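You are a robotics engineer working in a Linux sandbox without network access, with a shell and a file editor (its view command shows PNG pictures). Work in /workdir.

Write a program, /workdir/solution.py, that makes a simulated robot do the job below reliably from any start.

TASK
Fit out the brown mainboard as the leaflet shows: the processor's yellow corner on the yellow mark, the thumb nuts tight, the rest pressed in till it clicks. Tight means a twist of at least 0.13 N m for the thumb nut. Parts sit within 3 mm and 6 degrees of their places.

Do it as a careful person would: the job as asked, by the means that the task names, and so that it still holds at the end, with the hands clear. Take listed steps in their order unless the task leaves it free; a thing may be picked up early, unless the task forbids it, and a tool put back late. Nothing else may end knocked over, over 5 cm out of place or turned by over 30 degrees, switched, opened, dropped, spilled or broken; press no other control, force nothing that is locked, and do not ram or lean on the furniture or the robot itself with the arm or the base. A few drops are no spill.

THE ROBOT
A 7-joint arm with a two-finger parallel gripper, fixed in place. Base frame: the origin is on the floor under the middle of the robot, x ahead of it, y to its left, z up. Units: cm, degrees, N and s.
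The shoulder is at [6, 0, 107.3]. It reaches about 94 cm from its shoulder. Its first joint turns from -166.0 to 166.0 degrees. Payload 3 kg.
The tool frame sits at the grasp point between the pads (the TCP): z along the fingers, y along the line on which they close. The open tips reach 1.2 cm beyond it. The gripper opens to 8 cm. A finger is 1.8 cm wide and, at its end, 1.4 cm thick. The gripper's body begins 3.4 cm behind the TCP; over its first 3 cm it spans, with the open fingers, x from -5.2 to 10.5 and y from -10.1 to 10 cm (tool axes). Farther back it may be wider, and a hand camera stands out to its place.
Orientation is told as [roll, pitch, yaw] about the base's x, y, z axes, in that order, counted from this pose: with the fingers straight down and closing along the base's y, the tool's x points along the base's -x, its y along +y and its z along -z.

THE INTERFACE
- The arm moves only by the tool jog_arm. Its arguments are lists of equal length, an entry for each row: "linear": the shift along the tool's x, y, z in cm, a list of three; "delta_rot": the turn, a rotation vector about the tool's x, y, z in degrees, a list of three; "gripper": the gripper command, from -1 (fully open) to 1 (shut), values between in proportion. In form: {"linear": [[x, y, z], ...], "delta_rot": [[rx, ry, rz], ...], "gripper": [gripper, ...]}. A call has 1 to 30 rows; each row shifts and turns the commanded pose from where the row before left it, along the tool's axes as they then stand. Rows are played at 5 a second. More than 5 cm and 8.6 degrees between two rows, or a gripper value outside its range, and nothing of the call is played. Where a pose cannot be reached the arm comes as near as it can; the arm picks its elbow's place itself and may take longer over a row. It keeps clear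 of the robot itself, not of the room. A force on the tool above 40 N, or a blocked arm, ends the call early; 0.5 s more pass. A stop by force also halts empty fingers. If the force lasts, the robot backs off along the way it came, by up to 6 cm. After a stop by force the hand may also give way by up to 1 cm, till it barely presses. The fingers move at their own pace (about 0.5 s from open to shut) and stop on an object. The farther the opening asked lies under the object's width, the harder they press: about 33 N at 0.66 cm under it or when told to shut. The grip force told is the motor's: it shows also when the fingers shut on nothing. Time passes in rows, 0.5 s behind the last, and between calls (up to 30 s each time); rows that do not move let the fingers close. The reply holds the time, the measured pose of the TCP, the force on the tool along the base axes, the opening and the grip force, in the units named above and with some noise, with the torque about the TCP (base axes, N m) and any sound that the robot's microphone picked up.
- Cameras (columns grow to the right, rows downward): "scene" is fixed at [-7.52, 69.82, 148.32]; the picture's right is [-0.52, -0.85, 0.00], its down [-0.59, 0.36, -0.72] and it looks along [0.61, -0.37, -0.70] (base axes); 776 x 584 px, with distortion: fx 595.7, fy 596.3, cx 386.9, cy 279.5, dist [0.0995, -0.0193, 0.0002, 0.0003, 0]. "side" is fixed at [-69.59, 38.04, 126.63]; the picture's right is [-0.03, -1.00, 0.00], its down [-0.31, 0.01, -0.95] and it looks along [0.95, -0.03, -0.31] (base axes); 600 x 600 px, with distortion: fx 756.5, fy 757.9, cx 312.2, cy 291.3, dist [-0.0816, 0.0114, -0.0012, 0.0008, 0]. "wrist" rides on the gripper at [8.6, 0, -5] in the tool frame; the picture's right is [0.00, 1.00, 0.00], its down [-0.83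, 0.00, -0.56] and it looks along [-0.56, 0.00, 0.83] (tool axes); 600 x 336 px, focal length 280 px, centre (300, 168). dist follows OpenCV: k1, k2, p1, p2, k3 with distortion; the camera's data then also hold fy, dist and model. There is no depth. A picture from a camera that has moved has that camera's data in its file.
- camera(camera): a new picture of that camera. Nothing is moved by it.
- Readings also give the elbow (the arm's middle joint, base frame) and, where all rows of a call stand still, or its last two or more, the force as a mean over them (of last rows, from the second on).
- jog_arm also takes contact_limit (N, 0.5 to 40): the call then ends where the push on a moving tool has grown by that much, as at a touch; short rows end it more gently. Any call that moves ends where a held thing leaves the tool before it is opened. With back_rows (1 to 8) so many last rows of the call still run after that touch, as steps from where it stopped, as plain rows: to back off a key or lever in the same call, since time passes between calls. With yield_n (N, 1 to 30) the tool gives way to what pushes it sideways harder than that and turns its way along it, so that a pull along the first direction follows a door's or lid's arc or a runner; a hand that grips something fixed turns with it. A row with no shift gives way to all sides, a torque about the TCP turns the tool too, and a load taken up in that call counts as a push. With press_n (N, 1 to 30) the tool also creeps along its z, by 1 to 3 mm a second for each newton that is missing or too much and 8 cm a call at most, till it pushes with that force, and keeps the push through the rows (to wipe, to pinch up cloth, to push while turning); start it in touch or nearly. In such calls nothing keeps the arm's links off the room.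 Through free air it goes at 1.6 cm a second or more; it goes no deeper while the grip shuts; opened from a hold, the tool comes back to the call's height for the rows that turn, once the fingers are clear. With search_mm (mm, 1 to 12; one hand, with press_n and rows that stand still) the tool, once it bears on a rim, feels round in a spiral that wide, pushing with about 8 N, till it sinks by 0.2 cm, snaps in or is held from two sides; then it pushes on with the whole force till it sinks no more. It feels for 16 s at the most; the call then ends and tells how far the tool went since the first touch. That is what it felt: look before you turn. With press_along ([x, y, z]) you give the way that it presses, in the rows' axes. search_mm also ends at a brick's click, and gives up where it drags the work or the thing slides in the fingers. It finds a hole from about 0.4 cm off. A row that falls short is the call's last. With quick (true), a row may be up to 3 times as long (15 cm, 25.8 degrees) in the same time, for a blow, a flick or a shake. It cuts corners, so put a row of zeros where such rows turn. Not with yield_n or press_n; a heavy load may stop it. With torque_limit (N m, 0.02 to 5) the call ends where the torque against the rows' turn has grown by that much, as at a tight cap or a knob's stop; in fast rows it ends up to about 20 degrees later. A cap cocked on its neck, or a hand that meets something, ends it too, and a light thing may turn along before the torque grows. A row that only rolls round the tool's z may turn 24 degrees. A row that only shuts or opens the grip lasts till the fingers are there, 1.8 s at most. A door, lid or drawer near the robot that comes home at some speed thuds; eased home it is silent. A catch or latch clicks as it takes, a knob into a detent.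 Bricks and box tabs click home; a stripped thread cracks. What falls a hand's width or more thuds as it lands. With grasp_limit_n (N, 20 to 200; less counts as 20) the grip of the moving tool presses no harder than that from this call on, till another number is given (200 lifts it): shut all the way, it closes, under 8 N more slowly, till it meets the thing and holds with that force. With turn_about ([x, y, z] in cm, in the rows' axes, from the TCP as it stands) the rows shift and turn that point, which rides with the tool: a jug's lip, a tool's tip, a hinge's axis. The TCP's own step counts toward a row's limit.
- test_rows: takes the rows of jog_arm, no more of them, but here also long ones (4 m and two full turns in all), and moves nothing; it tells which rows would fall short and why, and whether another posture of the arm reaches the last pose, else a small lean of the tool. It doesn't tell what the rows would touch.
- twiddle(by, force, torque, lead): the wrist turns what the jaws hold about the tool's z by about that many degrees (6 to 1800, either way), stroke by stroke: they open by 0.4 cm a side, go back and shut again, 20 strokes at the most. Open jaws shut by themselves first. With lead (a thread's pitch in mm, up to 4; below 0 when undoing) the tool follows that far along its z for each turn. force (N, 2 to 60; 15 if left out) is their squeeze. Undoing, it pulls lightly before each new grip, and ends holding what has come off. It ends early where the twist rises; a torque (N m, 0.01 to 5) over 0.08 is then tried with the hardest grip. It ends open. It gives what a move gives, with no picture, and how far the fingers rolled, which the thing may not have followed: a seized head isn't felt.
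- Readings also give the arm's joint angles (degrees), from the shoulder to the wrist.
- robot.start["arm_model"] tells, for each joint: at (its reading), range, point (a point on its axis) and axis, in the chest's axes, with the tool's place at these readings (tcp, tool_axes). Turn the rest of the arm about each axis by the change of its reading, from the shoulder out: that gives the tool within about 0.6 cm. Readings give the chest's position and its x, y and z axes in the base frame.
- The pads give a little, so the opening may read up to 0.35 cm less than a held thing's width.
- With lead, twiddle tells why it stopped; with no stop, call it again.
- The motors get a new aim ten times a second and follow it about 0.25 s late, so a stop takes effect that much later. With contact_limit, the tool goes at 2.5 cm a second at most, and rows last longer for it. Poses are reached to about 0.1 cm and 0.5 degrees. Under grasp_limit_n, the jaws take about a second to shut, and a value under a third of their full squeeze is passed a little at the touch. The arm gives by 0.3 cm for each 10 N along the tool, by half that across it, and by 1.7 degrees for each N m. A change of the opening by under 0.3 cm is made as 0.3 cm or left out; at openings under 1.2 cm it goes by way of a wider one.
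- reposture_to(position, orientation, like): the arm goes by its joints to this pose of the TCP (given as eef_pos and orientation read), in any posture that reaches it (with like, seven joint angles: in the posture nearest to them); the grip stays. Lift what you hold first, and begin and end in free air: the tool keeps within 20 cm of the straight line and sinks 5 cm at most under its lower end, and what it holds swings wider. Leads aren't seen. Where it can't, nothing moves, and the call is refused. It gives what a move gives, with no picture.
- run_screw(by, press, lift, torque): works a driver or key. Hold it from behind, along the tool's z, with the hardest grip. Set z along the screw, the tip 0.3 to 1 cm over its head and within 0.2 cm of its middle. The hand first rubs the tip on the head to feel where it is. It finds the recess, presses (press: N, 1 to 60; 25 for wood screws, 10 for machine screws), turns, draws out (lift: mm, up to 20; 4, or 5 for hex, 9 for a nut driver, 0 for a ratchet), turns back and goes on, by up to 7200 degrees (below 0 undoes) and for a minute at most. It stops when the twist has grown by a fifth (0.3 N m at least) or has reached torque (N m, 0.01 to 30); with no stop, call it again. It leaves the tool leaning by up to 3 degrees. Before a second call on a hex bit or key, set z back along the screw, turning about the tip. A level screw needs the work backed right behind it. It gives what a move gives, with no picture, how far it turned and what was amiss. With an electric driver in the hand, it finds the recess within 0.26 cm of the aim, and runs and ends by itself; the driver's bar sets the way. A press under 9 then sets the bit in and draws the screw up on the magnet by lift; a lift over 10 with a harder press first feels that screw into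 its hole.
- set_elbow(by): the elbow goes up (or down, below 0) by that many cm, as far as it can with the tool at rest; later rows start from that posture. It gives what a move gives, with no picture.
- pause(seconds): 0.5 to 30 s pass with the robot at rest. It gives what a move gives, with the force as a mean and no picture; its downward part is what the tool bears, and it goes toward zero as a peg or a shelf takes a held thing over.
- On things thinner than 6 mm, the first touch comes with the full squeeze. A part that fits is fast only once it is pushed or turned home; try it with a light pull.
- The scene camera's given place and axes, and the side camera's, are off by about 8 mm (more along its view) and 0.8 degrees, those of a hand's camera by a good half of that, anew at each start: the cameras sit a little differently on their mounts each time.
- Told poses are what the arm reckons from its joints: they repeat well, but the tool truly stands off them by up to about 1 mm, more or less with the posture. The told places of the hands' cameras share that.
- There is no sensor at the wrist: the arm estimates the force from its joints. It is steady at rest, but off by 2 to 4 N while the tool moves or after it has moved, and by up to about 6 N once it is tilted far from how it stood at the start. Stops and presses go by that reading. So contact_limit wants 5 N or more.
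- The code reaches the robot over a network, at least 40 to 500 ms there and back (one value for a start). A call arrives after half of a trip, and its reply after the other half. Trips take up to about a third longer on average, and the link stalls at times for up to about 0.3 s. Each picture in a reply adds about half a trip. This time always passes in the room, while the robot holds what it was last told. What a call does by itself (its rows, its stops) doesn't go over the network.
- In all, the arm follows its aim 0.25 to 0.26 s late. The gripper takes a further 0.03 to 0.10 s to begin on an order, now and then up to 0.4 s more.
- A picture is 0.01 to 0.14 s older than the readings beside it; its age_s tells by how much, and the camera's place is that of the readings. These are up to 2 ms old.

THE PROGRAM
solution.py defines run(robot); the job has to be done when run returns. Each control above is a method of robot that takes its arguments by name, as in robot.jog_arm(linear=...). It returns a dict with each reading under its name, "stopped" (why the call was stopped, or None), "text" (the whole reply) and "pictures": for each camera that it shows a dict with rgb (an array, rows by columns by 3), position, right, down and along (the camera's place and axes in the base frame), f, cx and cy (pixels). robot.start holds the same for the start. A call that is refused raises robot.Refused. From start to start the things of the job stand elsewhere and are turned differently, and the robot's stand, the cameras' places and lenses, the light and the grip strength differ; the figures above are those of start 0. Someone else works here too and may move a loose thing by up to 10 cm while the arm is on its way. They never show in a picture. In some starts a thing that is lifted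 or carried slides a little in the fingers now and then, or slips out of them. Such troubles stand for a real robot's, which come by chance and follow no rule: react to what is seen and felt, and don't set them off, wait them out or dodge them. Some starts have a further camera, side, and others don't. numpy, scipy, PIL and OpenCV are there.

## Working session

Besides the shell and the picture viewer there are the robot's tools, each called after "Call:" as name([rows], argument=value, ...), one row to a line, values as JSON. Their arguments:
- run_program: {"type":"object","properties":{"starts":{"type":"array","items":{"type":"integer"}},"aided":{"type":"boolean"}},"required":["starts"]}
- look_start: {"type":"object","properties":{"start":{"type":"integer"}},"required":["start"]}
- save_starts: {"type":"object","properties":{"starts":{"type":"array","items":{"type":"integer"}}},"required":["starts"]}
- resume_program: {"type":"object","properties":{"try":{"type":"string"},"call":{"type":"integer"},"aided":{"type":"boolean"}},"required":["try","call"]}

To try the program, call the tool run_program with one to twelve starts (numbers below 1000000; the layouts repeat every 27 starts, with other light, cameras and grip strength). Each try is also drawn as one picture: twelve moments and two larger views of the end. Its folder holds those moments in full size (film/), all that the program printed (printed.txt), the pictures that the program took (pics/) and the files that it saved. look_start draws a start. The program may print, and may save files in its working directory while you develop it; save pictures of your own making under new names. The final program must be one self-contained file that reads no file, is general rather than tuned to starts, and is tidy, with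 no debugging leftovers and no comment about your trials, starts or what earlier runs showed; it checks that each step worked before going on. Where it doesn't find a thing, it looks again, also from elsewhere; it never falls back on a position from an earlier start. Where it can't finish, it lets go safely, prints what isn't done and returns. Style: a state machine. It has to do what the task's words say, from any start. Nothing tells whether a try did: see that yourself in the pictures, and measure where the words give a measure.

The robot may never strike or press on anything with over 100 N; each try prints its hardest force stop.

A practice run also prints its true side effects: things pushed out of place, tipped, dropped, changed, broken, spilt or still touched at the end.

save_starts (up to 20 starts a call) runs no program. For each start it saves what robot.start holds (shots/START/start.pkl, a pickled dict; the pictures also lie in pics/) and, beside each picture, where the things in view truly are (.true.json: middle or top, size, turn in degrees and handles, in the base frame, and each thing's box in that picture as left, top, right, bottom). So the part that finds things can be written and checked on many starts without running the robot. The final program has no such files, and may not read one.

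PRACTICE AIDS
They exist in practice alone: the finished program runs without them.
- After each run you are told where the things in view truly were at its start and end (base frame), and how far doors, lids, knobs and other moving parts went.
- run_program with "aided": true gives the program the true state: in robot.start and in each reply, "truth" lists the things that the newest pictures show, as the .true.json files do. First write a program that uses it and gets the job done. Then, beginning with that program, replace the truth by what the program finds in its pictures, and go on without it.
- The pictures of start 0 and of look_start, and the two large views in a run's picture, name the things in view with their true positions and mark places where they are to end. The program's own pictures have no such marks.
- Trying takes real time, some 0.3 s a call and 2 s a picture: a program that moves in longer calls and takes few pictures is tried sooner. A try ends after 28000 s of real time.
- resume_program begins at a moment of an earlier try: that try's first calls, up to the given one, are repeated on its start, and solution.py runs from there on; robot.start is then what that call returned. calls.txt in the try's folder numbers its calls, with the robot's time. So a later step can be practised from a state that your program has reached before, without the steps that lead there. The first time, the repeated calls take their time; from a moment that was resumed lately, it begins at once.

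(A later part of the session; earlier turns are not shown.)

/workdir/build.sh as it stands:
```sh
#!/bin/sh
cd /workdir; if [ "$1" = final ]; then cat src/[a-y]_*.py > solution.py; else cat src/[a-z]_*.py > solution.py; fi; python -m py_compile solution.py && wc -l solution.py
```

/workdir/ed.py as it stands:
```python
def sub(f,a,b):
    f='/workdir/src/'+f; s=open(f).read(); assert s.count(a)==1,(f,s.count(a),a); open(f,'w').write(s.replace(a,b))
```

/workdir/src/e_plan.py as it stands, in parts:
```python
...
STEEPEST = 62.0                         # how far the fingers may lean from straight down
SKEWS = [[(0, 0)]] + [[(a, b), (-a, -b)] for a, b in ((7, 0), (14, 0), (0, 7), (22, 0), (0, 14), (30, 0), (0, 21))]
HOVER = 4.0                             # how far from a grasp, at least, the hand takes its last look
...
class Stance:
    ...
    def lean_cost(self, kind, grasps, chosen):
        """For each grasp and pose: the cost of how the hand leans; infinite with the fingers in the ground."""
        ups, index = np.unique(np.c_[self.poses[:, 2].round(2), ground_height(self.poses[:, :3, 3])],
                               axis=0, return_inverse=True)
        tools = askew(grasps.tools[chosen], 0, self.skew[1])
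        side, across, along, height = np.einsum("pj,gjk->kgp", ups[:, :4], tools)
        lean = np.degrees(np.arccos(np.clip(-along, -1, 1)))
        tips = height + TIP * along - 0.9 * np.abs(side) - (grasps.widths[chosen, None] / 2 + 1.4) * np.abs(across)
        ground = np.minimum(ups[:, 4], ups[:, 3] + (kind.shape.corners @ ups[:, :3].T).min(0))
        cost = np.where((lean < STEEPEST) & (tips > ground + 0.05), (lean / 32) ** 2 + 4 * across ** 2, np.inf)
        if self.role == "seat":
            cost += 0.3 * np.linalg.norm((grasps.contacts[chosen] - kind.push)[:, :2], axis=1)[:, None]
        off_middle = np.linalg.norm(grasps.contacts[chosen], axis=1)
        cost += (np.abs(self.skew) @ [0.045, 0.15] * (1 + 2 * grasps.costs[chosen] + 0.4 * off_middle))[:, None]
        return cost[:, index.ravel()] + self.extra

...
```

```bash
cd /workdir && cat src/a_geom.py src/b_arm.py
```

```text
"""Fit out the mainboard as its leaflet shows.

Lengths are in cm and angles in degrees. A pose is a 4 x 4 matrix. Unless said otherwise, places are
in the board's frame: origin in the middle of the board's top face, y towards its ports, z up.
"""
import dataclasses
import functools
import itertools
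import re
from dataclasses import dataclass, field

import cv2
import numpy as np
from scipy.spatial import ConvexHull
from scipy.spatial.distance import cdist
from scipy.spatial.transform import Rotation

cv2.setNumThreads(1)
RANDOM = np.random.default_rng(0)

# ---------------------------------------------------------------------------------------------
# Geometry
# ---------------------------------------------------------------------------------------------

X, Y, Z = np.eye(3)
DOWN = np.diag([-1.0, 1.0, -1.0])       # the tool's axes at orientation [0, 0, 0]
CUBE = Rotation.create_group("O").as_matrix()   # the turns that leave a cube as it is


def unit(v):
    return v / np.maximum(np.linalg.norm(v, axis=-1, keepdims=True), 1e-9)


def turn(vector):
    """The rotation matrix (or matrices) of a rotation vector in degrees."""
    return Rotation.from_rotvec(np.asarray(vector, float), degrees=True).as_matrix()


def rotvec(matrix):
    return Rotation.from_matrix(matrix).as_rotvec(degrees=True)


def pose(place=(0, 0, 0), axes=np.eye(3)):
    place, axes = np.asarray(place, float), np.asarray(axes, float)
    out = np.zeros(np.broadcast_shapes(place.shape[:-1], axes.shape[:-2]) + (4, 4))
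    out[..., :3, :3], out[..., :3, 3], out[..., 3, 3] = axes, place, 1
    return out


def inverse(t):
    return np.linalg.inv(t)


def apply(t, points):
    return np.asarray(points, float) @ t[:3, :3].T + t[:3, 3]


def shifted(t, by):
    return pose(t[..., :3, 3] + by, t[..., :3, :3])


def angle_between(a, b):
    return np.degrees(np.arccos(np.clip(np.sum(unit(a) * unit(b), axis=-1), -1, 1)))


def gap(a, b):
    """The distance and the angle between two poses."""
    return np.linalg.norm(a[:3, 3] - b[:3, 3]), np.linalg.norm(rotvec(a[:3, :3].T @ b[:3, :3]))


def swing(a, b):
    """The shortest turn that takes direction a to direction b, as a rotation vector."""
    return unit(np.cross(a, b)) * angle_between(a, b)[..., None]


def heading(v):
    return np.degrees(np.arctan2(v[..., 1], v[..., 0]))


def tool_axes(yaw, tilt=0.0):
    """Fingers down and the camera on the -y side, tilted so as to raise the camera, then turned."""
    return turn(Z * (yaw + 90)) @ turn(Y * tilt) @ DOWN


@dataclass
class Boxes:
    """A set of oriented boxes: their poses and half sizes."""
    poses: np.ndarray
    halves: np.ndarray

    @staticmethod
    def of(spans):
        """From rows of (x0, x1, y0, y1, z0, z1)."""
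        spans = np.array(spans, float).reshape(-1, 3, 2)
        return Boxes(pose(spans.mean(2)), np.abs(spans[..., 1] - spans[..., 0]) / 2)

    def at(self, t):
        """The boxes moved by one pose, or by each of several."""
        moved = (t.reshape(-1, 1, 4, 4) @ self.poses).reshape(-1, 4, 4)
        return Boxes(moved, np.tile(self.halves, (len(moved) // max(len(self.halves), 1), 1)))

    def __add__(self, other):
        return Boxes(np.concatenate([self.poses, other.poses]), np.concatenate([self.halves, other.halves]))

    def corners(self):
        signs = np.array(list(itertools.product((-1, 1), repeat=3)))
        local = self.halves[:, None] * signs
        return (local @ self.poses[:, :3, :3].transpose(0, 2, 1) + self.poses[:, None, :3, 3]).reshape(-1, 3)

    def grown(self, by):
        return Boxes(self.poses, np.maximum(self.halves + by, 1e-3))

    def cast(self, origin, rays):
        """For each ray, how many of its lengths away it first meets a box."""
        axes = self.poses[:, :3, :3]
        start = ((origin - self.poses[:, None, :3, 3]) @ axes).astype(np.float32)
        slope = (rays.reshape(-1, 3) @ axes + 1e-9).astype(np.float32)
        middle, half = -start / slope, self.halves[:, None].astype(np.float32) / np.abs(slope)
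        near, far = (middle - half).max(2), (middle + half).min(2)
        return np.where((near < far) & (far > 0), near, np.inf).min(0, initial=np.inf).reshape(rays.shape[:-1])

    def room(self, other, most=3.0):
        """For each box, its distance to the other boxes by separating axes; below 0 they overlap."""
        out = np.full(len(self.halves), float(most))
        reach_a, reach_b = ((np.abs(b.poses[:, :3, :3]) @ b.halves[..., None])[..., 0] for b in (self, other))
        apart = np.abs(self.poses[:, None, :3, 3] - other.poses[None, :, :3, 3]) - reach_a[:, None] - reach_b
        i, j = np.nonzero(apart.max(2) < most)
        if len(i):
            a, b = (t[:, :3, :3].transpose(0, 2, 1) for t in (self.poses[i], other.poses[j]))
            crossed = np.cross(a[:, :, None], b[:, None]).reshape(-1, 9, 3)
            axes = unit(np.concatenate([a, b, crossed], 1))
            between = np.abs(axes @ (self.poses[i, :3, 3] - other.poses[j, :3, 3])[..., None])
            for rows, half in ((a, self.halves[i]), (b, other.halves[j])):
                between = between - np.abs(axes @ rows.transpose(0, 2, 1)) @ half[..., None]
            between = np.where(np.linalg.norm(axes, axis=2) > 0.99, between[..., 0], -np.inf)
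            np.minimum.at(out, i, between.max(1))
        return out


# ---------------------------------------------------------------------------------------------
# The arm
# ---------------------------------------------------------------------------------------------

CAMERA_MOUNT = pose([8.62, 0.0, -5.04], np.array([[0, 1, 0], [-0.8268, 0, -0.5626], [-0.5626, 0, 0.8268]]).T)
FULL_OPENING = 8.0
TIP = 1.2                               # how far the finger tips reach beyond the TCP
SHORT = "out of reach"                  # how a reply tells that a row fell short
SIDE_GIVE, AXIAL_GIVE = 0.012, 0.022    # a little less than the arm gives for each newton


def finger_boxes(opening, widest=0.0):
    """The fingers at an opening, or all that they sweep between it and a wider one."""
    near, far = opening / 2, max(opening, widest) / 2
    return Boxes.of([(-w, w, side * (near + a), side * (far + b), z0, z1) for side in (1, -1)
                     for w, a, b, z0, z1 in ((0.9, 0, 1.4, -0.7, TIP), (1.0, 0.8, 2.0, -1.7, -0.7),
                                             (1.1, 1.2, 2.65, -3.4, -1.7))])


HAND_BOXES = Boxes.of([
    (-2.1, 2.1, -10.2, 10.2, -5.5, -3.4), (-2.7, 2.7, -10.2, 10.2, -10.5, -5.5),      # body
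    (-5.25, -2.7, -2.5, 2.5, -8.0, -4.1), (2.7, 8.0, -0.7, 0.7, -9.8, -6.4),          # back block, stalk
    (-4.5, 4.5, -9.0, 4.5, -15.0, -10.5), (-5.0, 5.0, -5.0, 5.0, -27.0, -15.0),       # flange, wrist
]) + Boxes.of([(-1.3, 1.3, -1.3, 1.3, -2.4, 0.0)]).at(CAMERA_MOUNT)


class Kinematics:
    """Inverse kinematics from the arm's model, for many poses at once (base frame)."""

    def __init__(self, start):
        model = start["arm_model"]
        chest = pose(start["chest position"], np.array(start["chest axes"]).T)
        self.at = np.array(model["at"], float)
        self.low, self.high = np.array(model["range"], float).T + [[5], [-5]]
        self.low[3] = 36.0              # straighter than this, the elbow gains no reach
        self.points = apply(chest, model["point"])
        self.axes = unit(np.array(model["axis"]) @ chest[:3, :3].T)
        self.tool = chest @ pose(model["tcp"], turn(rotvec(np.array(model["tool_axes"]).T)))
        self.shoulder = self.points[0]
        self.wrist = apply(inverse(self.tool), self.points[5])      # in the tool's frame
        self.span = np.linalg.norm(self.forward(self.low[None])[1][0, 5] - self.shoulder)

    def forward(self, joints):
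        """The tool's poses, and each joint's point and axis."""
        t = np.tile(np.eye(4), (len(joints), 1, 1))
        points, axes = [], []
        for k, (point, axis) in enumerate(zip(self.points, self.axes)):
            points.append(t[:, :3, :3] @ point + t[:, :3, 3])
            axes.append(t[:, :3, :3] @ axis)
            r = turn((joints[:, k] - self.at[k])[:, None] * axis)
            t = t @ pose(point - r @ point, r)
        return t @ self.tool, np.stack(points, 1), np.stack(axes, 1)

    def solve(self, tools):
        """Joint angles with the elbow up, whether they reach the poses, and the joints' points."""
        azimuth = heading(tools[:, :3, 3] - self.shoulder)
        roll = (azimuth - split_axes(tools[:, :3, :3])[1] + 225) % 360 - 225
        joints = np.tile([0, 30.0, 0, 100, 0, 50, 0], (len(tools), 1))
        joints[:, 0], joints[:, 6] = azimuth, roll
        for step in range(22):
            reached, points, axes = self.forward(joints)
            error = np.c_[tools[:, :3, 3] - reached[:, :3, 3],
                          20 * np.radians(rotvec(tools[:, :3, :3] @ reached[:, :3, :3].transpose(0, 2, 1)))]
            jacobian = np.concatenate([np.cross(axes, reached[:, None, :3, 3] - points), 20 * axes], 2)
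            jacobian = jacobian * np.array([1, 1, 0.5, 1, 1, 1, 1])[:, None]
            square = jacobian.transpose(0, 2, 1) @ jacobian + np.eye(6) * (20.0 if step < 4 else 0.5)
            change = np.degrees(jacobian @ np.linalg.solve(square, error[..., None]))[..., 0]
            change *= [1, 1, 0.5, 1, 1, 1, 1] / np.maximum(1, np.abs(change).max(1, keepdims=True) / 25)
            joints = np.clip(joints + change, self.low, self.high)
        return joints, np.linalg.norm(error, axis=1) < 0.1, points


def split_axes(axes):
    """Tool axes as a lean from straight down (rotation vector) that follows a yaw."""
    lean = swing(np.broadcast_to(-Z, axes[..., 2].shape), axes[..., 2])
    upright = np.swapaxes(turn(lean), -1, -2) @ axes
    return lean, heading(-upright[..., 0])


class Arm:
    """Moves the tool to poses in the board's frame and keeps the latest readings. Every move is counted
    from the measured pose, so that it also makes up for what the move before it missed."""

    def __init__(self, robot):
        self.robot = robot
        self.kinematics = Kinematics(robot.start)
        self.frame = np.eye(4)          # the board's frame in the base frame
        self.mount = np.eye(4)          # the true wrist camera in the told one
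        self.gains = np.ones(3)         # its white balance
        self.bias = np.zeros(3)         # what the TCP's reading lacks against the camera's
        self.opening = FULL_OPENING
        self.reply = robot.start
        self.clicked = False            # a click has been heard since this was last cleared

    @property
    def tool(self):
        axes = Rotation.from_euler("xyz", self.reply["orientation"], degrees=True).as_matrix() @ DOWN
        return inverse(self.frame) @ pose(np.array(self.reply["eef_pos"]) + self.bias, axes)

    @property
    def shoulder(self):
        return apply(inverse(self.frame), self.kinematics.shoulder)

    @property
    def width(self):
        return self.reply["grip_width"]

    @property
    def force(self):
        return np.array(self.reply["contact_force"]) @ self.frame[:3, :3]

    def call(self, name, **arguments):
        """Returns why the call was stopped or refused, or None."""
        try:
            self.reply = getattr(self.robot, name)(**arguments)
        except self.robot.Refused as refusal:
            return f"refused: {refusal}"
        self.clicked |= bool(re.search("heard:.*(snap|click)", self.reply["text"]))
        return self.reply["stopped"] or (SHORT if SHORT in self.reply["text"] else None)

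    def solve(self, tools):
        joints, reached, points = self.kinematics.solve(self.frame @ tools.reshape(-1, 4, 4))
        return joints, reached, apply(inverse(self.frame), points)

    def spare_reach(self, tools):
        """How much farther from the shoulder the wrist could be at these poses."""
        wrist, to_shoulder = self.kinematics.wrist, self.shoulder - tools[..., :3, 3]
        along = np.sum(to_shoulder * tools[..., :3, 2], -1)
        beside = np.sqrt(np.sum(to_shoulder ** 2, -1) - along ** 2)
        return self.kinematics.span - np.hypot(along - wrist[2], beside - np.hypot(*wrist[:2]))

    def line(self, start, end, step=4.5, angle=8.0):
        """Poses from start to end, turning the way that the last joint's range allows."""
        ends = np.array([start, end])
        lean, yaw = split_axes(ends[:, :3, :3])
        if gap(start, end)[1] < 20 and np.linalg.norm((start - end)[:2, 3]) < 8:
            yaw[1] = yaw[0] + (yaw[1] - yaw[0] + 180) % 360 - 180
        else:
            azimuth = heading(ends[:, :3, 3] - self.shoulder)
            azimuth[1] = azimuth[0] + (azimuth[1] - azimuth[0] + 180) % 360 - 180
            rolls = self.solve(ends)[0][:, 6]
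            if gap(start, self.tool)[1] < 1:
                rolls[0] = self.reply["joint angles"][6]
            yaw += 360 * np.round((azimuth - rolls - yaw) / 360)
        turned = 1.12 * np.hypot(np.linalg.norm(lean[1] - lean[0]), yaw[1] - yaw[0])
        count = max(1, int(np.ceil(max(gap(start, end)[0] / step, turned / angle) - 1e-6)))
        s = np.arange(1, count + 1)[:, None] / count
        axes = turn(lean[0] + s * (lean[1] - lean[0])) @ turn(Z * (yaw[0] + s * (yaw[1] - yaw[0]))) @ DOWN
        return list(pose(start[:3, 3] + s * (end[:3, 3] - start[:3, 3]), axes))

    def play(self, poses, openings=None, **options):
        """Runs through the poses, one a row. Returns why the arm stopped early, or None."""
        poses = np.array([self.tool] + poses)
        steps = inverse(poses[:-1]) @ poses[1:]
        commands = np.clip(1 - 2 * np.array(openings or [self.opening] * len(steps)) / FULL_OPENING, -1, 1)
        for rows in np.split(np.arange(len(steps)), range(30, len(steps), 30)):
            stopped = self.call("jog_arm", linear=steps[rows, :3, 3].round(5).tolist(), gripper=commands[rows].tolist(),
                                delta_rot=rotvec(steps[rows, :3, :3]).round(4).tolist(), **options)
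            if stopped:
                return stopped
        return None

    def move(self, end, step=4.5, **options):
        return self.play(self.line(self.tool, end, step) + [end], **options)

    def shift(self, by, step=4.5, **options):
        return self.move(shifted(self.tool, by), step, **options)

    def unwind(self, home):
        """Raises the tool to the height of a pose, and goes there by the joints, into the arm's plain posture."""
        for _ in range(8):
            if self.tool[2, 3] < home[2, 3] - 1:
                self.shift(Z * (home - self.tool)[2, 3])
        if self.tool[2, 3] > home[2, 3] - 8:
            aim = self.frame @ home
            angles = Rotation.from_matrix(aim[:3, :3] @ DOWN.T).as_euler("xyz", degrees=True)
            self.call("reposture_to", position=aim[:3, 3].tolist(), orientation=angles.tolist(),
                      like=self.solve(home)[0][0].tolist())

    def set_fingers(self, opening):
        self.opening = opening
        return self.play([self.tool] * 2)

    def push(self, most):
        """Presses straight down in small steps, giving way sideways, till a click comes or the force is spent."""
        for _ in range(16):
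            force = self.force
            if self.clicked or force[2] > most:
                break
            self.shift(np.r_[SIDE_GIVE * force[:2], -np.clip(0.02 * (most + 3 - force[2]), 0.08, 0.25)])

    def ease(self):
        """Takes the load off the tool, so that it doesn't spring when it lets go."""
        for _ in range(4):
            if np.linalg.norm(self.force) > 6:
                self.shift(self.force * [SIDE_GIVE, SIDE_GIVE, AXIAL_GIVE])

    def look(self):
        """The wrist camera's view. Its told place is finer than the TCP's reading, and sets that right."""
        data = self.robot.camera(camera="wrist")["pictures"]["wrist"]
        self.bias = (told_pose(data) @ inverse(CAMERA_MOUNT))[:3, 3] - self.reply["eef_pos"]
        camera = inverse(self.frame) @ told_pose(data) @ self.mount
        return View(data, camera, self.gains, finger_boxes(self.width).grown(0.1).at(self.tool))


def told_pose(data):
    return pose(data["position"], turn(rotvec(np.array([data["right"], data["down"], data["along"]]).T)))
```

```bash
cd /workdir && cat src/d_things.py; cat t40.py t41.py mk.py x4.py ed.py
```

```text
# ---------------------------------------------------------------------------------------------
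# The board, what stands around it, and the parts
# ---------------------------------------------------------------------------------------------

MAT, TABLE = -1.6, -3.0                 # heights of the mat and of the table under it
MAT_SPAN = (-41.0, 41.0, -15.5, 16.5)
CORNERS = list(itertools.product((-1, 1), repeat=2))
STUDS = [(5 + 3.9 * a, 2.2 + 3.9 * b) for a, b in CORNERS]


def about(axis, angle):
    return pose(axes=turn(axis * angle))


def slot(x, y, yaw, length, width, wall, end, colour="white"):
    """A slot on the board: its walls, its two ends and its dark groove."""
    a, b = length / 2, width / 2
    solids = [block(0.25 - a, a - 0.25, -b, b, 0, wall, colour), block(-a, 0.25 - a, -b, b, 0, end, colour),
              block(a - 0.25, a, -b, b, 0, end, colour)]
    return [s.at(pose([x, y, 0], turn(Z * yaw))) for s in solids]


BOARD_SOLIDS = [
    block(-12.2, 12.2, -11.3, 11.3, -0.16, 0, "brown"), block(-13.1, 13.1, -12.3, 12.3, MAT, -0.71, "slate"),
    block(2.71, 7.29, -0.48, 4.88, 0, 0.24, "slate"), block(3.33, 6.67, 0.18, 4.22, 0.24, 0.26, "gold"),
    prism([(1.88, -1.25), (2.88, -1.25), (1.88, -0.25)], 0, 0.01, "gold"),
    *slot(4.2, -5.8, 0, 14.2, 0.78, 0.53, 0.85), *slot(4.2, -8.3, 0, 14.2, 0.78, 0.53, 0.85),
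    *slot(-5.5, 4.8, 90, 8.9, 0.8, 0.87, 0.87), *slot(-10.8, 7.7, 90, 3.1, 0.8, 0.87, 0.87),
    *slot(-4.4, -7.8, 0, 2.9, 0.98, 0.75, 0.87, "black"), block(2.4, 7.6, -10.85, -9.95, 0, 1.14, "black"),
    *(rod(11.71 * a, 10.81 * b, 0.31, 0, 0.15, "metal") for a, b in CORNERS),
    *(rod(x, y, 0.45, 0, 1.0, "black") for x, y in STUDS), *(rod(x, y, 0.25, 1.0, 2.03, "metal") for x, y in STUDS),
    block(-0.4, 1.2, 9.3, 11.3, 0, 1.43, "metal"), block(1.8, 3.8, 9.3, 11.3, 0, 2.73, "metal"),
    block(4.5, 6.7, 9.3, 11.3, 0, 1.92, "metal"), block(7.6, 9.2, 9.3, 11.3, 0, 2.93, "metal"),
    block(1.9, 8.5, 7.9, 8.6, 0, 1.0, "slate", "vague"),
]


def bounds_of(solids):
    """The boxes around solids."""
    corners = [np.r_[solid.lower, solid.upper] for solid in solids]
    return Boxes.of([np.c_[c.min(0), c.max(0)].ravel() for c in corners])


def guides(x, y, half_x, half_y, length, height):
    """The corner pieces that guide a part to its place."""
    return [(x + a * (half_x - length), x + a * (half_x + 0.25), y + b * (half_y - length), y + b * (half_y + 0.25),
             0, height) for a, b in CORNERS]


GROUND = Boxes.of([(-90, 90, -17.5, 70, -8, TABLE), (*MAT_SPAN, TABLE, MAT)])
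SHEET = Boxes.of([(*MAT_SPAN, MAT - 0.4, MAT - 0.1)])    # the mat as it hides what lies beside it
HOLDERS = Boxes.of([
    (-20.25, -18.75, -2.0, 7.0, MAT, -0.6), (-20.9, -20.25, -1.0, 6.3, MAT, -0.2),              # graphics card
    (-26.25, -24.75, 0.95, 4.15, MAT, -0.6), (-26.95, -26.05, 4.9, 5.7, MAT, -0.5),             # network card
    (-24.45, -21.55, -10.5, -9.5, MAT, -0.65), (16.6, 19.4, -11.2, -7.8, MAT, -0.85),           # cell, processor
    *((21.8, 36.2, y - 0.35, y + 0.35, MAT, -0.9) for y in (9.3, 13.3)),                        # memory
    *((x - 0.7, x + 0.7, y - 0.65, y + 0.65, MAT, 0.55) for x in (23.05, 34.95) for y in (9.3, 13.3)),
    *((x - 0.25, x + 0.25, -9.75, -9.25, MAT, -0.5) for x in (25, 29, 33, 37)),                 # pegs for the nuts
])
SCENERY = (Boxes.of([(44.0, 74, -15, 4.2, TABLE, -1.4), (17, 27, 21, 34, TABLE, 1.2)])              # tray, mouse
           + Boxes.of([(-27.5, 15.8, 0, 8, 0, 34)]).at(pose([0, 18.2, TABLE], turn(X * -27))))          # leaflet
FURNITURE = HOLDERS + SCENERY + Boxes.of([(-60, 60, 40, 70, TABLE, 40)])    # with all at the back of the table
FIXED = GROUND + FURNITURE
BOARD = Shape(BOARD_SOLIDS, spacing=0.3)
BOARD_BOXES = bounds_of([solid for solid in BOARD_SOLIDS if not 0 < solid.upper[0, 2] < 0.3]) + Boxes.of([
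    *guides(-8.8, -7.2, 1.9, 1.9, 0.8, 0.3), *guides(11.0, 2.2, 0.7, 2.3, 0.4, 0.3),
    *guides(-2.4, 3.0, 1.1, 4.0, 0.5, 0.35), *guides(5.0, 2.2, 1.9, 2.25, 0.75, 0.55)])


def ground_height(points):
    """The height of the board, the mat or the table at places."""
    x, y = points[..., 0], points[..., 1]
    on_mat = (MAT_SPAN[0] < x) & (x < MAT_SPAN[1]) & (MAT_SPAN[2] < y) & (y < MAT_SPAN[3])
    return np.where((np.abs(x) < 12.2) & (np.abs(y) < 11.3), 0.0, np.where(on_mat, MAT, TABLE))


@dataclass
class Hold:
    """A piece of a part that the pads can take between them."""
    axis: int                           # the one across it
    span: tuple
    cost: float = 0.0
    share: float = 0.17                 # of a full bearing, the least that the pads must have
    radius: float = np.inf              # of a round face


@dataclass(eq=False)
class Kind:
    """A kind of part. Its frame is in its middle, and turned like the board's when it is fitted."""
    name: str
    solids: list
    keys: tuple                         # the colours that it is picked out by
    holds: list
    seats: list                         # where its middle belongs
    entry: float                        # how far above its seat it first meets its guides
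    holders: list = field(default_factory=list)
    rests: tuple = ()                   # the directions of its sides that it stands firmly on
    turns: tuple = (Z, 1)               # an axis, and in how many turns about it the part is the same
    two_faced: bool = False             # it is the same upside down
    push: tuple = (0, 0, 0)             # where it is pressed home
    body: Boxes = None                  # what it fills, if not the boxes around its solids

    def __post_init__(self):
        self.shape = Shape(self.solids)
        self.body = self.body or bounds_of(self.solids)
        axis, count = self.turns
        self.twins = pose(axes=turn(axis * np.arange(count)[:, None] * 360 / count))
        if self.two_faced:
            self.twins = np.concatenate([self.twins, self.twins @ about(X, 180)])
        self.outline = self.shape.corners[ConvexHull(self.shape.corners).vertices]
        self.radius = np.linalg.norm(self.outline, axis=1).max()
        self.alike = pose(axes=[r for r in CUBE if cdist(self.outline @ r, self.outline).min(1).max() < 0.2])
        main = bounds_of([solid for solid in self.solids if solid.colour == self.keys[0]]).poses[0]
        self.flips = main @ about(np.eye(3), 180) @ inverse(main)       # half turns that leave its main piece in place

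    def resting(self, place, axes, level):
        """The pose with these axes in which the part's lowest point is on that level."""
        return pose([*place[:2], level - (self.shape.corners @ axes[2]).min()], axes)

    def clearance(self, poses):
        """For each pose, how high the part's lowest point is above the ground."""
        points = self.outline @ np.swapaxes(poses[..., :3, :3], -1, -2) + poses[..., None, :3, 3]
        return (points[..., 2] - ground_height(points)).min(-1)

    def nearest(self, place, like):
        """Of the poses in which the part looks the same, the one nearest to another."""
        twins = place @ self.twins
        return twins[np.argmax(np.sum(twins[:, :3, :3] * like[:3, :3], (1, 2)))]


PROCESSOR = Kind(
    "processor",
    [block(-1.88, 1.88, -2.26, 2.26, -0.2, -0.1, "green"), block(-1.64, 1.64, -1.95, 1.95, -0.1, 0.2, "metal"),
     prism([(-1.62, -1.95), (-0.34, -1.95), (-1.62, -0.7)], 0.2, 0.21, "gold")],
    ("green", "gold"), [Hold(0, (-1.88, 1.88, -1.2, 1.2, -0.25, 0.2)), Hold(1, (-0.9, 0.9, -2.26, 2.26, -0.25, 0.2), 0.2)],
    [(5.0, 2.2, 0.46)], 0.35, holders=[(18.0, -9.5, -0.6)], rests=(-Z,), push=(0, 0, 0.2))
SQUARE_SINK = Kind(
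    "square heat sink", [block(-1.89, 1.89, -1.9, 1.9, -0.71, 0.75, "teal", "finned")],
    ("teal",), [Hold(0, (-1.9, 1.9, -1.9, 1.9, -0.75, 0.75)), Hold(1, (-1.9, 1.9, -1.9, 1.9, -0.75, 0.75), 0.3)],
    [(-8.8, -7.2, 0.75)], 0.35, rests=(-Z, X, Y), turns=(Z, 2), push=(0, 0, 0.75))
NARROW_SINK = Kind(
    "narrow heat sink", [block(-0.69, 0.69, -2.3, 2.3, -0.96, 1.0, "teal", "finned")],
    ("teal",), [Hold(0, (-0.7, 0.7, -2.3, 2.3, -1.0, 1.0)), Hold(1, (-0.7, 0.7, -2.3, 2.3, -1.0, 1.0), 0.5)],
    [(11.0, 2.2, 1.0)], 0.35, rests=(-Z, X), turns=(Z, 2), push=(0, 0, 1.0))
CELL = Kind(
    "coin cell", [rod(0, 0, 1.0, -0.155, 0.155, "metal").at(about(X, 90))],
    ("metal",), [Hold(1, (-1.0, 1.0, -0.16, 0.16, -1.0, 1.0), radius=0.97), Hold(0, (-1.0, 1.0, -0.16, 0.16, -0.15, 0.15), 1.5, 0.3)],
    [(-4.4, -7.8, 1.05)], 0.9, holders=[(-23.0, -10.0, -0.6)], turns=(Y, 8), push=(0, 0, 1.0),
    body=Boxes.of([(-1.0, 1.0, -0.16, 0.16, -0.45, 0.45), (-0.45, 0.45, -0.16, 0.16, -1.0, 1.0)]))
DRIVE = Kind(
    "blue drive",
    [block(-1.09, 1.09, -4.0, 4.0, -0.58, -0.42, "black"), block(-1.08, 1.08, -3.97, 3.25, -0.42, 0.56, "blue"),
     block(-1.0, 1.0, 3.3, 4.0, -0.42, -0.41, "gold")],
    ("blue",), [Hold(0, (-1.1, 1.1, -3.9, 3.2, -0.55, 0.56)), Hold(2, (-1.1, 1.1, -3.9, 3.2, -0.58, 0.56), 0.5),
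                Hold(1, (-1.1, 1.1, -3.97, 3.25, -0.42, 0.56), 0.3)],
    [(-2.4, 3.0, 0.6)], 0.35, rests=(-Z, X, -X, -Y), push=(0, 0, 0.56))
COOLER = Kind(
    "finned cooler",
    [block(-2.8, 2.8, -2.9, 2.9, -1.1, 1.0, "metal", "finned"), block(-1.9, 1.9, -1.9, 1.9, -1.6, -1.1, "metal", "vague"),
     *(rod(3.9 * a, 3.9 * b, 0.72, -1.22, -1.03, "metal") for a, b in CORNERS),
     *(rod(3.9 * a, 3.9 * b, 0.28, -1.03, -1.02, "slate") for a, b in CORNERS),
     *(block(3.0, 5.0, -0.5, 0.5, -1.22, -1.04, "metal").at(about(Z, 45 + 90 * k)) for k in range(4)),
     *(rod(2.4 * a, 2.4 * b, 0.14, 1.0, 1.5, "black") for a, b in CORNERS)],
    ("metal",), [Hold(0, (-2.8, 2.8, -2.2, 2.2, -0.9, 1.0)), Hold(1, (-2.2, 2.2, -2.9, 2.9, -0.9, 1.0), 0.3)],
    [(5.0, 2.2, 2.26)], 1.35, rests=(-Z,), turns=(Z, 2), push=(0, 0, 1.0),
    body=Boxes.of([(-2.8, 2.8, -2.9, 2.9, -1.6, 1.0),
                   *((2.6 * a, 4.6 * a, 2.6 * b, 4.6 * b, -1.25, -1.0) for a, b in CORNERS),
                   *((2.25 * a, 2.55 * a, 2.25 * b, 2.55 * b, 1.0, 1.6) for a, b in CORNERS)]))
NUT = Kind(
    "thumb nut", [rod(0, 0, 0.885, 0.62, 1.85, "gold"), rod(0, 0, 0.465, -1.9, 0.62, "gold")],
    ("gold",), [Hold(0, (-0.87, 0.87, -0.3, 0.3, 0.65, 1.85), 0, 0.6), Hold(0, (-0.46, 0.46, -0.3, 0.3, -1.9, 0.5), 2, 0.7)],
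    [(x, y, 3.13) for x, y in STUDS], 1.1, rests=(-Z, Y), turns=(Z, 24), push=(0, 0, 1.9),
    body=Boxes.of([(-0.85, 0.85, -0.85, 0.85, 0.6, 1.9), (-0.45, 0.45, -0.45, 0.45, -1.9, 0.6)]))
FAN = Kind(
    "orange fan",
    [prism([(-2.7, -2.9), (2.7, -2.9), (2.9, -2.7), (2.9, 2.7), (2.7, 2.9), (-2.7, 2.9), (-2.9, 2.7), (-2.9, -2.7)],
           -0.7, 0.7, "black"), rod(0, 0, 2.4, -0.71, 0.71, "orange", "vague")],
    ("orange",), [Hold(0, (-2.9, 2.9, -2.0, 2.0, -0.7, 0.7))],
    [(5.0, 2.2, 3.96)], 0.65, rests=(-Z, X), turns=(Z, 4), two_faced=True, push=(0, 0, 0.7))
MEMORY = Kind(
    "memory stick",
    [block(-6.5, 6.5, -0.29, 0.29, -0.83, 1.8, "red"), block(-6.65, 6.65, -0.07, 0.07, -1.25, -0.83, "black"),
     block(-6.65, 6.65, -0.07, 0.07, -1.8, -1.25, "gold"), block(-0.5, 5.5, -0.3, -0.29, -0.3, 1.3, "white")],
    ("red",), [Hold(1, (-6.5, 6.5, -0.3, 0.3, -0.8, 1.8))],
    [(4.2, -5.8, 1.85), (4.2, -8.3, 1.85)], 0.9, holders=[(29.0, 9.3, 0.2), (29.0, 13.3, 0.2)], push=(0, 0, 1.8))
GRAPHICS = Kind(
    "graphics card",
    [block(0.69, 0.85, -7.35, 7.23, -2.38, 3.0, "navy"), block(-0.79, 0.69, -6.12, 6.0, -2.02, 2.72, "white"),
     block(-0.85, 0.85, 7.23, 7.35, -2.38, 3.4, "metal"), block(0.69, 0.85, -2.55, 5.75, -3.4, -2.38, "gold"),
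     rod(-0.37, -0.55, 2.08, -0.85, -0.79, "slate").at(about(Y, 90))],
    ("navy", "gold"),
    [Hold(0, (-0.8, 0.85, -5.9, 5.8, -1.9, 2.7)), Hold(2, (-0.7, 0.6, -5.9, 5.8, -2.02, 2.72), 0.5),
     Hold(2, (0.5, 0.85, -7.3, -2.6, -2.38, 3.0), 1.2), Hold(2, (0.5, 0.85, -2.5, 5.7, -3.4, 3.0), 1.2)],
    [(-6.27, 3.2, 3.45)], 0.9, holders=[(-20.27, 0.9, 1.8)], rests=(Y, X, -X), push=(0.3, 1.6, 3.0))
NETWORK = Kind(
    "network card",
    [block(0.59, 0.75, -2.97, 2.83, -1.7, 2.42, "green"), block(-0.21, 0.59, -2.06, 0.33, -0.37, 2.01, "black"),
     block(-0.65, 0.59, 0.85, 2.83, -0.58, 1.02, "metal"), block(-0.74, 0.75, 2.83, 2.95, -1.7, 2.82, "metal"),
     block(0.59, 0.75, -0.97, 1.24, -2.78, -1.7, "gold")],
    ("green",),
    [Hold(0, (-0.21, 0.75, -2.06, 0.33, -0.37, 2.01)), Hold(1, (-0.21, 0.59, -2.06, 2.95, -0.37, 2.01), 0.3),
     Hold(1, (0.4, 0.75, -2.97, 2.95, -1.7, 2.42), 1.2),
     Hold(2, (-0.21, 0.59, -2.06, 0.33, -0.37, 2.01), 0.5), Hold(2, (-0.65, 0.59, 0.85, 2.83, -0.58, 1.02), 0.5),
     Hold(2, (0.4, 0.75, -0.9, 1.2, -2.78, 2.42), 1.2)],
    [(-11.47, 7.57, 2.85)], 0.9, holders=[(-26.17, 2.4, 1.2)], rests=(X, Y), push=(0.67, 0.13, 2.42))

STEPS = [[PROCESSOR], [SQUARE_SINK, NARROW_SINK], [CELL, DRIVE], [COOLER], [NUT], [FAN], [MEMORY],
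         [GRAPHICS, NETWORK]]           # the leaflet's order
KINDS = [kind for step in STEPS for kind in step]


@dataclass(eq=False)
class Part:
    kind: Kind
    pose: np.ndarray = None             # None while it isn't known where it is
    flat: bool = True                   # it rests squarely on the ground or in a holder
    views: list = field(default_factory=list)   # those that it was last found in
    examined: bool = False              # they were taken from near by
    seat: tuple = None                  # the seat that it has been put on
    done: bool = False
    moved_aside: bool = False
    setbacks: int = 0
    failed: list = field(default_factory=list)  # poses of the tool that haven't worked with it

    @property
    def boxes(self):
        return self.kind.body.at(self.pose)


def boxes_of(parts, start=Boxes.of([])):
    return sum((part.boxes for part in parts if part.pose is not None), start)
from dbg import *
import time
for d,S,call in (('017_start47',20,368),('017_start52',25,314),('017_start72',18,325),('016_start51',24,457),('016_start40',13,325)):
    j=job_at('runs/'+d,S,call)
    mem=sorted([p for p in j.parts if p.kind is MEMORY],key=lambda p:-p.pose[1,3])
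    print(d,j.arm.shoulder,j.arm.kinematics.span)
    for k,p in enumerate(mem):
        j.part=p; t=time.time()
        m=Planner(j.arm,p,j.others,j.board).next_move(j.free_seats(p.kind))
        print('  ',k,fmt(m),'spare %.2f'%j.arm.spare_reach(m.tool),round(time.time()-t),'s')
        p.seat=j.seat_at(m.end); p.pose=j.board@pose(p.seat); p.done=True
from dbg import *
for d,S,c in (('017_start52',25,314),('017_start72',18,325),('017_start47',20,368)):
  j=job_at('runs/'+d,S,c); print(d)
  p=max([p for p in j.parts if p.kind is MEMORY],key=lambda p:p.pose[1,3]); j.part=p
  P=Planner(j.arm,p,j.others,j.board); start=P.stance_at('start',[p.pose]); goal=P.stance_at('seat',[j.board@pose(s) for s in j.free_seats(MEMORY)])
  for z in (1.75,):
    for lean in (45,52):
      row=[]
      for x in (-4.7,-4,-3,-2):
        g=pose([x,0,z],tool_axes(90,lean)); G=Grasps(g[None],np.array([.6]),np.zeros(1),np.array([[x,0,1.]]),np.zeros(1))
        tw=next((t for t in range(0,60) if j.arm.spare_reach(askew(p.pose@g,t,0))>0.15),None)
        start.skew=(tw or 0,0)
        row.append(f"x{x}: tw {tw} {start.cost(j.arm,MEMORY,G,np.arange(1))[0,0]:.0f}/{goal.cost(j.arm,MEMORY,G,np.arange(1))[0].round()}")
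      print(z,lean,' | '.join(row))
import sys,pickle,numpy as np
run,call,body=sys.argv[1],int(sys.argv[2]),sys.argv[3]
S=[]
with open(f'runs/{run}/states.pkl','rb') as f:
    while True:
        try: S.append(pickle.load(f))
        except EOFError: break
s=[q for q in S if q['call']<=call][-1]
import glob
src=''.join(open(f).read() for f in sorted(glob.glob('src/[a-z]_*.py')))
L=lambda x: None if x is None else np.asarray(x).tolist()
R=dict(call=call,frame=L(s['frame']),mount=L(s['mount']),gains=L(s['gains']),board=L(s['board']),opening=s['opening'],parts=[(n,L(p),bool(f),se,bool(d),bool(m)) for n,p,f,se,d,m in s['parts']])
open('solution.py','w').write(src+f"\nRESUME={R!r}\nFRAME=RESUME['frame']\n"+(open(body).read() if body!='-' else ''))
print('state of call',s['call'])

_choose=Job.choose
def choose(self):
    if all(p.done for p in self.parts if p.kind is MEMORY) or sum(p.setbacks for p in self.parts)>3: return None
    return _choose(self)
Job.choose=choose
def sub(f,a,b):
    f='/workdir/src/'+f; s=open(f).read(); assert s.count(a)==1,(f,s.count(a),a); open(f,'w').write(s.replace(a,b))
```

```bash
cd /workdir && export OMP_NUM_THREADS=1 && python - <<'E'
from ed import sub
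sub('e_plan.py',"SKEWS = [[(0, 0)]] + [[(a, b), (-a, -b)] for a, b in ((7, 0), (14, 0), (0, 7), (22, 0), (0, 14), (30, 0), (0, 21))]",
"SKEWS = [[(0, 0)]] + [[(twist, roll), (-twist, -roll)] for twist, roll in     # how askew they may meet a part\n                      ((5, 0), (9, 0), (14, 0), (0, 7), (19, 0), (0, 14), (26, 0), (0, 21))]")
sub('e_plan.py',"""        off_middle = np.linalg.norm(grasps.contacts[chosen], axis=1)
        cost += (np.abs(self.skew) @ [0.045, 0.15] * (1 + 2 * grasps.costs[chosen] + 0.4 * off_middle))[:, None]
""","""        cost += np.abs(self.skew) @ [0.12, 0.2] * (1 + 1.5 * grasps.costs[chosen, None])
""")
E
./build.sh; python t40.py
```

```text
2170 solution.py
017_start47 [-14.16 -63.81  32.27] 71.71230925602761
   0 cost 11.9 skew (26, 0) w 0.6 at [-3.53  0.    1.63] lean 38 yaw 116 -> seat [ 4.2 -8.3  1.8] lean 38 yaw 90 spare 0.55 1 s
   1 cost 5.9 skew (0, 0) w 0.6 at [-4.67  0.    1.92] lean 30 yaw 90 -> seat [ 4.2 -5.8  1.8] lean 30 yaw 90 spare 0.69 0 s
017_start52 [ -9.22 -63.82  32.26] 71.70116548262249
   0 cost 7.9 skew (0, 14) w 0.6 at [-2.73  0.    1.67] lean 20 yaw 92 -> seat [ 4.2 -8.3  1.8] lean 15 yaw 90 spare 0.54 1 s
   1 cost 3.3 skew (0, 0) w 0.6 at [-3.93  0.    1.64] lean 15 yaw 90 -> seat [ 4.2 -5.8  1.8] lean 15 yaw 90 spare 0.87 0 s
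017_start72 [-19.27 -58.79  32.22] 71.7056187544708
   0 cost 6.7 skew (0, 7) w 0.6 at [-3.2  0.   1.6] lean 31 yaw 92 -> seat [ 4.4 -8.3  1.8] lean 30 yaw 90 spare 0.69 1 s
   1 cost 3.2 skew (0, 0) w 0.6 at [-3.93  0.    1.64] lean 15 yaw 90 -> seat [ 4.4 -5.8  1.8] lean 15 yaw 90 spare 1.00 0 s
016_start51 [ -9.25 -63.69  32.24] 71.69621769999982
   0 cost 7.7 skew (0, 14) w 0.6 at [-2.73  0.    1.67] lean 20 yaw 92 -> seat [ 4.2 -8.3  1.8] lean 15 yaw 90 spare 0.64 2 s
   1 cost 3.1 skew (0, 0) w 0.6 at [-3.93  0.    1.64] lean 15 yaw 90 -> seat [ 4.2 -5.8  1.8] lean 15 yaw 90 spare 1.00 0 s
016_start40 [  0.93 -63.76  32.31] 71.70679561820106
   0 cost 3.7 skew (0, 0) w 0.6 at [-4.21  0.    1.67] lean 23 yaw 90 -> seat [ 4.2 -8.3  1.8] lean 23 yaw 90 spare 0.76 0 s
   1 cost 0.8 skew (0, 0) w 0.6 at [-0.12  0.    1.42] lean 8 yaw 90 -> seat [ 4.2 -5.8  1.8] lean 8 yaw 90 spare 2.31 0 s
```

```bash
cd /workdir && diff src_v17/e_plan.py src/e_plan.py | head -90; cat x3.py; ls runs | tail -20; grep -n "memory" runs/017_start51/log.txt | head -40
```

```text
8c8,9
< ROLLS = (0, 7, -7, 14, -14, 21, -21)    # how far askew the pads may meet a part, if they must
---
> SKEWS = [[(0, 0)]] + [[(twist, roll), (-twist, -roll)] for twist, roll in     # how askew they may meet a part
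>                       ((5, 0), (9, 0), (14, 0), (0, 7), (19, 0), (0, 14), (26, 0), (0, 21))]
13c14
< def openings(width, roll=0.0):
---
> def openings(width, skew=(0, 0)):
15c16
<     return min(max(width + 1.0 + abs(roll) / 25, 1.6), FULL_OPENING), min(max(width + 0.6, 1.3), FULL_OPENING)
---
>     return min(max(width + 1.0 + np.hypot(*skew) / 40, 1.6), FULL_OPENING), min(max(width + 0.6, 1.3), FULL_OPENING)
18,20c19,23
< def rolled(angle):
<     """A roll of the tool about the pads' middle, so that they meet a part askew and square it as they shut."""
<     return pose(0.5 * Z) @ about(X, angle) @ pose(-0.5 * Z)
---
> def askew(tools, twist, roll):
>     """The tool twisted about the vertical or rolled about its x, in the pads' middle. Where they can't meet a part
>     squarely they meet it so, and square it as they shut."""
>     middles = tools @ pose(0.5 * Z)
>     return pose(middles[..., :3, 3], turn(Z * twist) @ middles[..., :3, :3] @ turn(X * roll)) @ pose(-0.5 * Z)
96c99
<     roll: float = 0.0
---
>     skew: tuple = (0, 0)
102c105
<         tools = grasps.tools[chosen] @ rolled(self.roll)
---
>         tools = askew(grasps.tools[chosen], 0, self.skew[1])
110c113,114
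<         return cost[:, index.ravel()] + self.extra + abs(self.roll) / 3
---
>         cost += np.abs(self.skew) @ [0.12, 0.2] * (1 + 1.5 * grasps.costs[chosen, None])
>         return cost[:, index.ravel()] + self.extra
117,118c121,122
<             tools = self.poses[p] @ grasps.tools[chosen[g]] @ rolled(self.roll)
<             fingers = finger_boxes(width, openings(width, self.roll)[self.role != "start"])
---
>             tools = askew(self.poses[p] @ grasps.tools[chosen[g]], *self.skew)
>             fingers = finger_boxes(width, openings(width, self.skew)[self.role != "start"])
142c146
<     roll: float = 0.0
---
>     skew: tuple = (0, 0)
147c151
<         return self.start @ self.grasp @ rolled(self.roll)
---
>         return askew(self.start @ self.grasp, *self.skew)
159a164,166
>     if first.role == "start":
>         tools = askew((first.poses[:, None] @ grasps.tools[order]).reshape(-1, 4, 4), *first.skew)
>         order = order[(arm.spare_reach(tools) > 0).reshape(len(first.poses), -1).any(0)]
189c196
<                                           first.poses[a], second.poses[b], second.role, first.roll)
---
>                                           first.poses[a], second.poses[b], second.role, first.skew)
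273,284c280,292
<         for start.roll in ROLLS if len(start.poses) and len(goal.poses) else ():
<             if not self.aside:
<                 best = min(link(arm, kind, start, goal)[0] + [best], key=lambda move: move.cost)
<             for k, (stop, onward) in enumerate(stops() if best.cost > STOP_COST + 4.5 else ()):
<                 moves = link(arm, kind, start, stop)[1]
<                 costs = costs_of(moves) + STOP_COST
<                 if np.isfinite(costs).any() and not np.isfinite(costs + onward).any():
<                     onward = longer_way(k)
<                 costs += 0.3 * np.minimum(onward, 50) if self.aside else onward
<                 if costs.min() < best.cost:
<                     best = dataclasses.replace(moves[costs.argmin()], cost=costs.min())
<             if np.isfinite(best.cost) and start.roll <= 0:
---
>         for skews in SKEWS if len(start.poses) and len(goal.poses) else ():
>             for start.skew in skews:
>                 if not self.aside:
>                     best = min(link(arm, kind, start, goal)[0] + [best], key=lambda move: move.cost)
>                 for k, (stop, onward) in enumerate(stops() if best.cost > STOP_COST + 4.5 else ()):
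>                     moves = link(arm, kind, start, stop)[1]
>                     costs = costs_of(moves) + STOP_COST
>                     if np.isfinite(costs).any() and not np.isfinite(costs + onward).any():
>                         onward = longer_way(k)
>                     costs += 0.3 * np.minimum(onward, 50) if self.aside else onward
>                     if costs.min() < best.cost:
>                         best = dataclasses.replace(moves[costs.argmin()], cost=costs.min())
>             if best.cost < (6.0 if best.role == "seat" else np.inf):

def run(robot):
    DEV['robot']=Spy(robot); DEV['job']=j=Job(DEV['robot']); arm=j.arm
    R=RESUME; K={k.name:k for st in STEPS for k in st}; A=lambda x:None if x is None else np.array(x)
    arm.frame,arm.mount,arm.gains,j.board=A(R['frame']),A(R['mount']),A(R['gains']),A(R['board'])
    j.parts=[Part(K[n],A(p),flat=f,seat=s,done=d,moved_aside=m) for n,p,f,s,d,m in R['parts']]
    p=j.part=max([p for p in j.parts if p.kind is MEMORY],key=lambda p:p.pose[1,3])
    for x,z,lean,tw in VARIANTS:
        g=pose([x,0,z],tool_axes(90,lean))
        j.grasp=None; j.move=m=Move(1,g,0.6,p.pose,j.board@pose(MEMORY.seats[1]),'seat',(tw,0))
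        nxt=j.approach()
        if nxt!=j.take: print('approach failed',x,z,lean,tw); continue
        ok=j.descend(m.tool,j.way); arm.set_fingers(0.0)
        print((x,z,lean,tw),ok,'width',arm.width,'off',fmt(inverse(m.tool)@arm.tool),arm.force.round())
        arm.ease(); t0=arm.tool; out=[]
        j.grasp=inverse(m.start)@askew(arm.tool,-tw,0)
        for h in np.arange(0.4,5.1,0.4):
            arm.shift(Z*0.4); out.append(f"{(arm.tool-t0)[2,3]:.1f}:{arm.width:.2f}/{arm.force[2]:.0f}")
            if arm.width<0.1: break
        print('   ',' '.join(out))
        v=arm.look(); g0=j.grasp
        if j.check_grasp(v): print('    part moved in hand',fmt(g0@inverse(j.grasp)))
        if arm.width>0.1: return
        arm.set_fingers(2.5); arm.shift(j.way)
VARIANTS=[(-3,1.75,45,9),(-4.0,1.75,45,7.5)]
017_start35
017_start37
017_start38
017_start43
017_start46
017_start47
017_start48
017_start50
017_start52
017_start72
018_start50
019_start50
020_start50
021_start50
022_start47
023_start47
024_start47
025_start47
026_start52
027_start52grep: runs/017_start51/log.txt: No such file or directory
```

```bash
cd /workdir && for r in 017_start52 017_start47 017_start72 016_start51; do echo == $r; grep -n -A12 "plan memory" runs/$r/log.txt | grep -E "plan|shut|in hand|missed|pushed|!!" | cut -c1-200 | head -14; done
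```

```text
== 017_start52
210:314 t847  plan memory stick cost 2.7 roll 0 w 0.6 at [-2.87  0.    1.43] lean 23 yaw 90 -> seat [ 4.2 -8.3  1.8] lean 23 yaw 90
215-320 t863  shut 0.55 0.60 [ 0.64 -0.78 -0.3 ] [ 0.05 -0.01  0.07]r[-0.3  0.  -0. ]
217-323 t869 #71 in hand [sup 0.93 n 178 at [ 4.23 -8.44  4.28]] d [ 0.03 -0.02  0.13]r[-0.6 -0.  -0.1] 0 0.93 0.55
221-335 t886  pushed [-0.01 -0.03 -0.13]r[ 0.4  0.2 -0.1] [ 1.71 -2.52 25.7 ] True
224:340 t894  plan memory stick cost 8.6 roll 7 w 0.6 at [-4.61  0.    1.82] lean 31 yaw 92 -> seat [ 4.2 -5.8  1.8] lean 30 yaw 90
229-347 t916  shut 0.58 0.60 [ 1.2   2.62 -0.6 ] [ 0.06  0.1  -0.05]r[-0.7  0.1  0.7]
231-350 t922 #74 in hand [sup 0.95 n 195 at [ 4.28 -5.97  3.65]] d [-0.19 -0.12 -0.67]r[-1.6  9.3 -0.9] 1 0.48 0.53
236-353 t928 #75 in hand [sup 0.94 n 194 at [-7.37 -7.71 23.52]] d [-0.02  0.06 -0.06]r[ 0.1 -0.1 -0.1] 0 0.94 0.53
== 017_start47
235:368 t933  plan memory stick cost 5.0 roll 0 w 0.6 at [-4.49  0.    1.61] lean 30 yaw 90 -> seat [ 4.2 -8.3  1.8] lean 30 yaw 90
240-374 t949  shut 0.54 0.60 [ 0.28 -0.85 -0.4 ] [ 0.07  0.   -0.03]r[-0.2  0.   0.2]
242-377 t955 #79 in hand [sup 0.95 n 84 at [ 4.24 -8.25  4.15]] d [-0.    0.07 -0.  ]r[-0.  0.  0.] 0 0.95 0.47
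246-386 t968  !! stopped in row 2: the force on the tool passed its limit at 40 N (the readings are from after the stop); the commanded pose is now the measured one
247-393 t976  pushed [-0.17  0.25  0.94]r[ 0.6 -0.2  0.1] [ 0.85 -2.54 30.2 ] False
273:448 t1090  plan memory stick cost 5.1 roll 0 w 0.6 at [-4.49  0.    1.61] lean 32 yaw 90 -> seat [ 4.2 -5.8  1.8] lean 30 yaw 90
278-454 t1111  shut 0.50 0.60 [-0.43  1.56  0.9 ] [ 0.02  0.05 -0.09]r[ 0.2 -0.3  0.2]
280-456 t1116  !! stopped in row 12: the held thing left the tool; the commanded pose is now the measured one
287:467 t1137  plan memory stick NONE
288:467 t1137  plan memory stick NONE
293:471 t1150  plan memory stick NONE
294:471 t1150  plan memory stick NONE
297:471 t1150  plan memory stick NONE
298:471 t1150  plan memory stick NONE
== 017_start72
223:325 t872  plan memory stick cost 2.5 roll 0 w 0.6 at [-2.87  0.    1.43] lean 23 yaw 90 -> seat [ 4.4 -8.3  1.8] lean 23 yaw 90
228-331 t887  shut 0.56 0.60 [-1.84 -0.71  2.5 ] [-0.02 -0.02  0.07]r[ 0.3 -0.2  0.1]
230-334 t893 #73 in hand [sup 0.89 n 84 at [ 4.43 -8.43  4.38]] d [ 0.04 -0.01  0.12]r[ 0. -0.  0.] 0 0.89 0.56
234-346 t910  pushed [-0.06 -0.   -0.1 ]r[ 0.5  0.1 -0. ] [ 0.86 -2.26 28.1 ] True
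237:351 t918  plan memory stick cost 8.3 roll 0 w 0.6 at [-6.08  0.    2.15] lean 30 yaw 90 -> seat [ 4.4 -5.8  1.8] lean 30 yaw 90
242-357 t934  shut 0.53 0.60 [-0.99 -0.    0.6 ] [0.   0.02 0.05]r[ 0.  -0.1  0. ]
244-360 t940 #76 in hand [sup 0.70 n 90 at [ 4.34 -5.78  4.27]] d [-0.01 -0.01  0.03]r[0.  0.  0.3] 0 0.70 0.53
248-369 t954  !! stopped in row 2: the force on the tool passed its limit at 40 N (the readings are from after the stop); the commanded pose is now the measured one
249-372 t958  !! stopped in row 2: the force on the tool passed its limit at 40 N (the readings are from after the stop); the commanded pose is now the measured one
258:393 t997  plan memory stick cost 3.1 roll 0 w 0.6 at [0.28 0.   2.61] lean 3 yaw 90 -> seat [ 4.4 -5.8  1.8] lean 7 yaw 90
263-399 t1023  shut 0.50 0.60 [-1.06 -1.35  2.1 ] [-0.01 -0.    0.  ]r[-0.1  0.1 -0. ]
265-402 t1026 #83 in hand [sup 0.85 n 100 at [ 4.38 -5.84  4.24]] d [ 0.03 -0.01  0.01]r[ 0.1  0.  -0.1] 0 0.85 0.50
269-412 t1041  pushed [-0.03  0.16 -0.22]r[0.4 0.  0. ] [-1.69 -0.57 16.6 ] True
== 016_start51
285:457 t1046  plan memory stick cost 2.6 roll 0 w 0.6 at [-1.71  0.    1.63] lean 23 yaw 90 -> seat [ 4.2 -8.3  1.8] lean 23 yaw 90
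290-463 t1060  shut 0.53 0.60 [-0.43  1.13  1.1 ] [-0.02 -0.01 -0.07]r[ 0.3 -0.1  0. ]
292-466 t1066 #87 in hand [sup 0.85 n 81 at [ 4.16 -8.23  4.29]] d [ 0.02 -0.    0.05]r[ 0. -0.  0.] 0 0.85 0.53
296-476 t1077  pushed [-0.03  0.01 -0.19]r[ 0.2  0.1 -0.1] [ 0.5  -3.46 19.  ] True
299:480 t1082  plan memory stick cost 8.3 roll 7 w 0.6 at [-4.67  0.    1.92] lean 31 yaw 92 -> seat [ 4.2 -5.8  1.8] lean 30 yaw 90
304-486 t1099  shut 0.63 0.60 [ 2.61  3.47 -0.2 ] [ 0.    0.06 -0.  ]r[-0.4  0.3  0.5]
306-489 t1104 #90 in hand [sup 0.71 n 91 at [ 4.3  -5.92  4.18]] d [-0.03 -0.08 -0.02]r[ 0.   0.  -0.6] 0 0.71 0.53
310-506 t1122  pushed [-0.23 -0.02 -0.55]r[ 0.2  0.  -0. ] [ 0.57 -2.26 28.6 ] False
```

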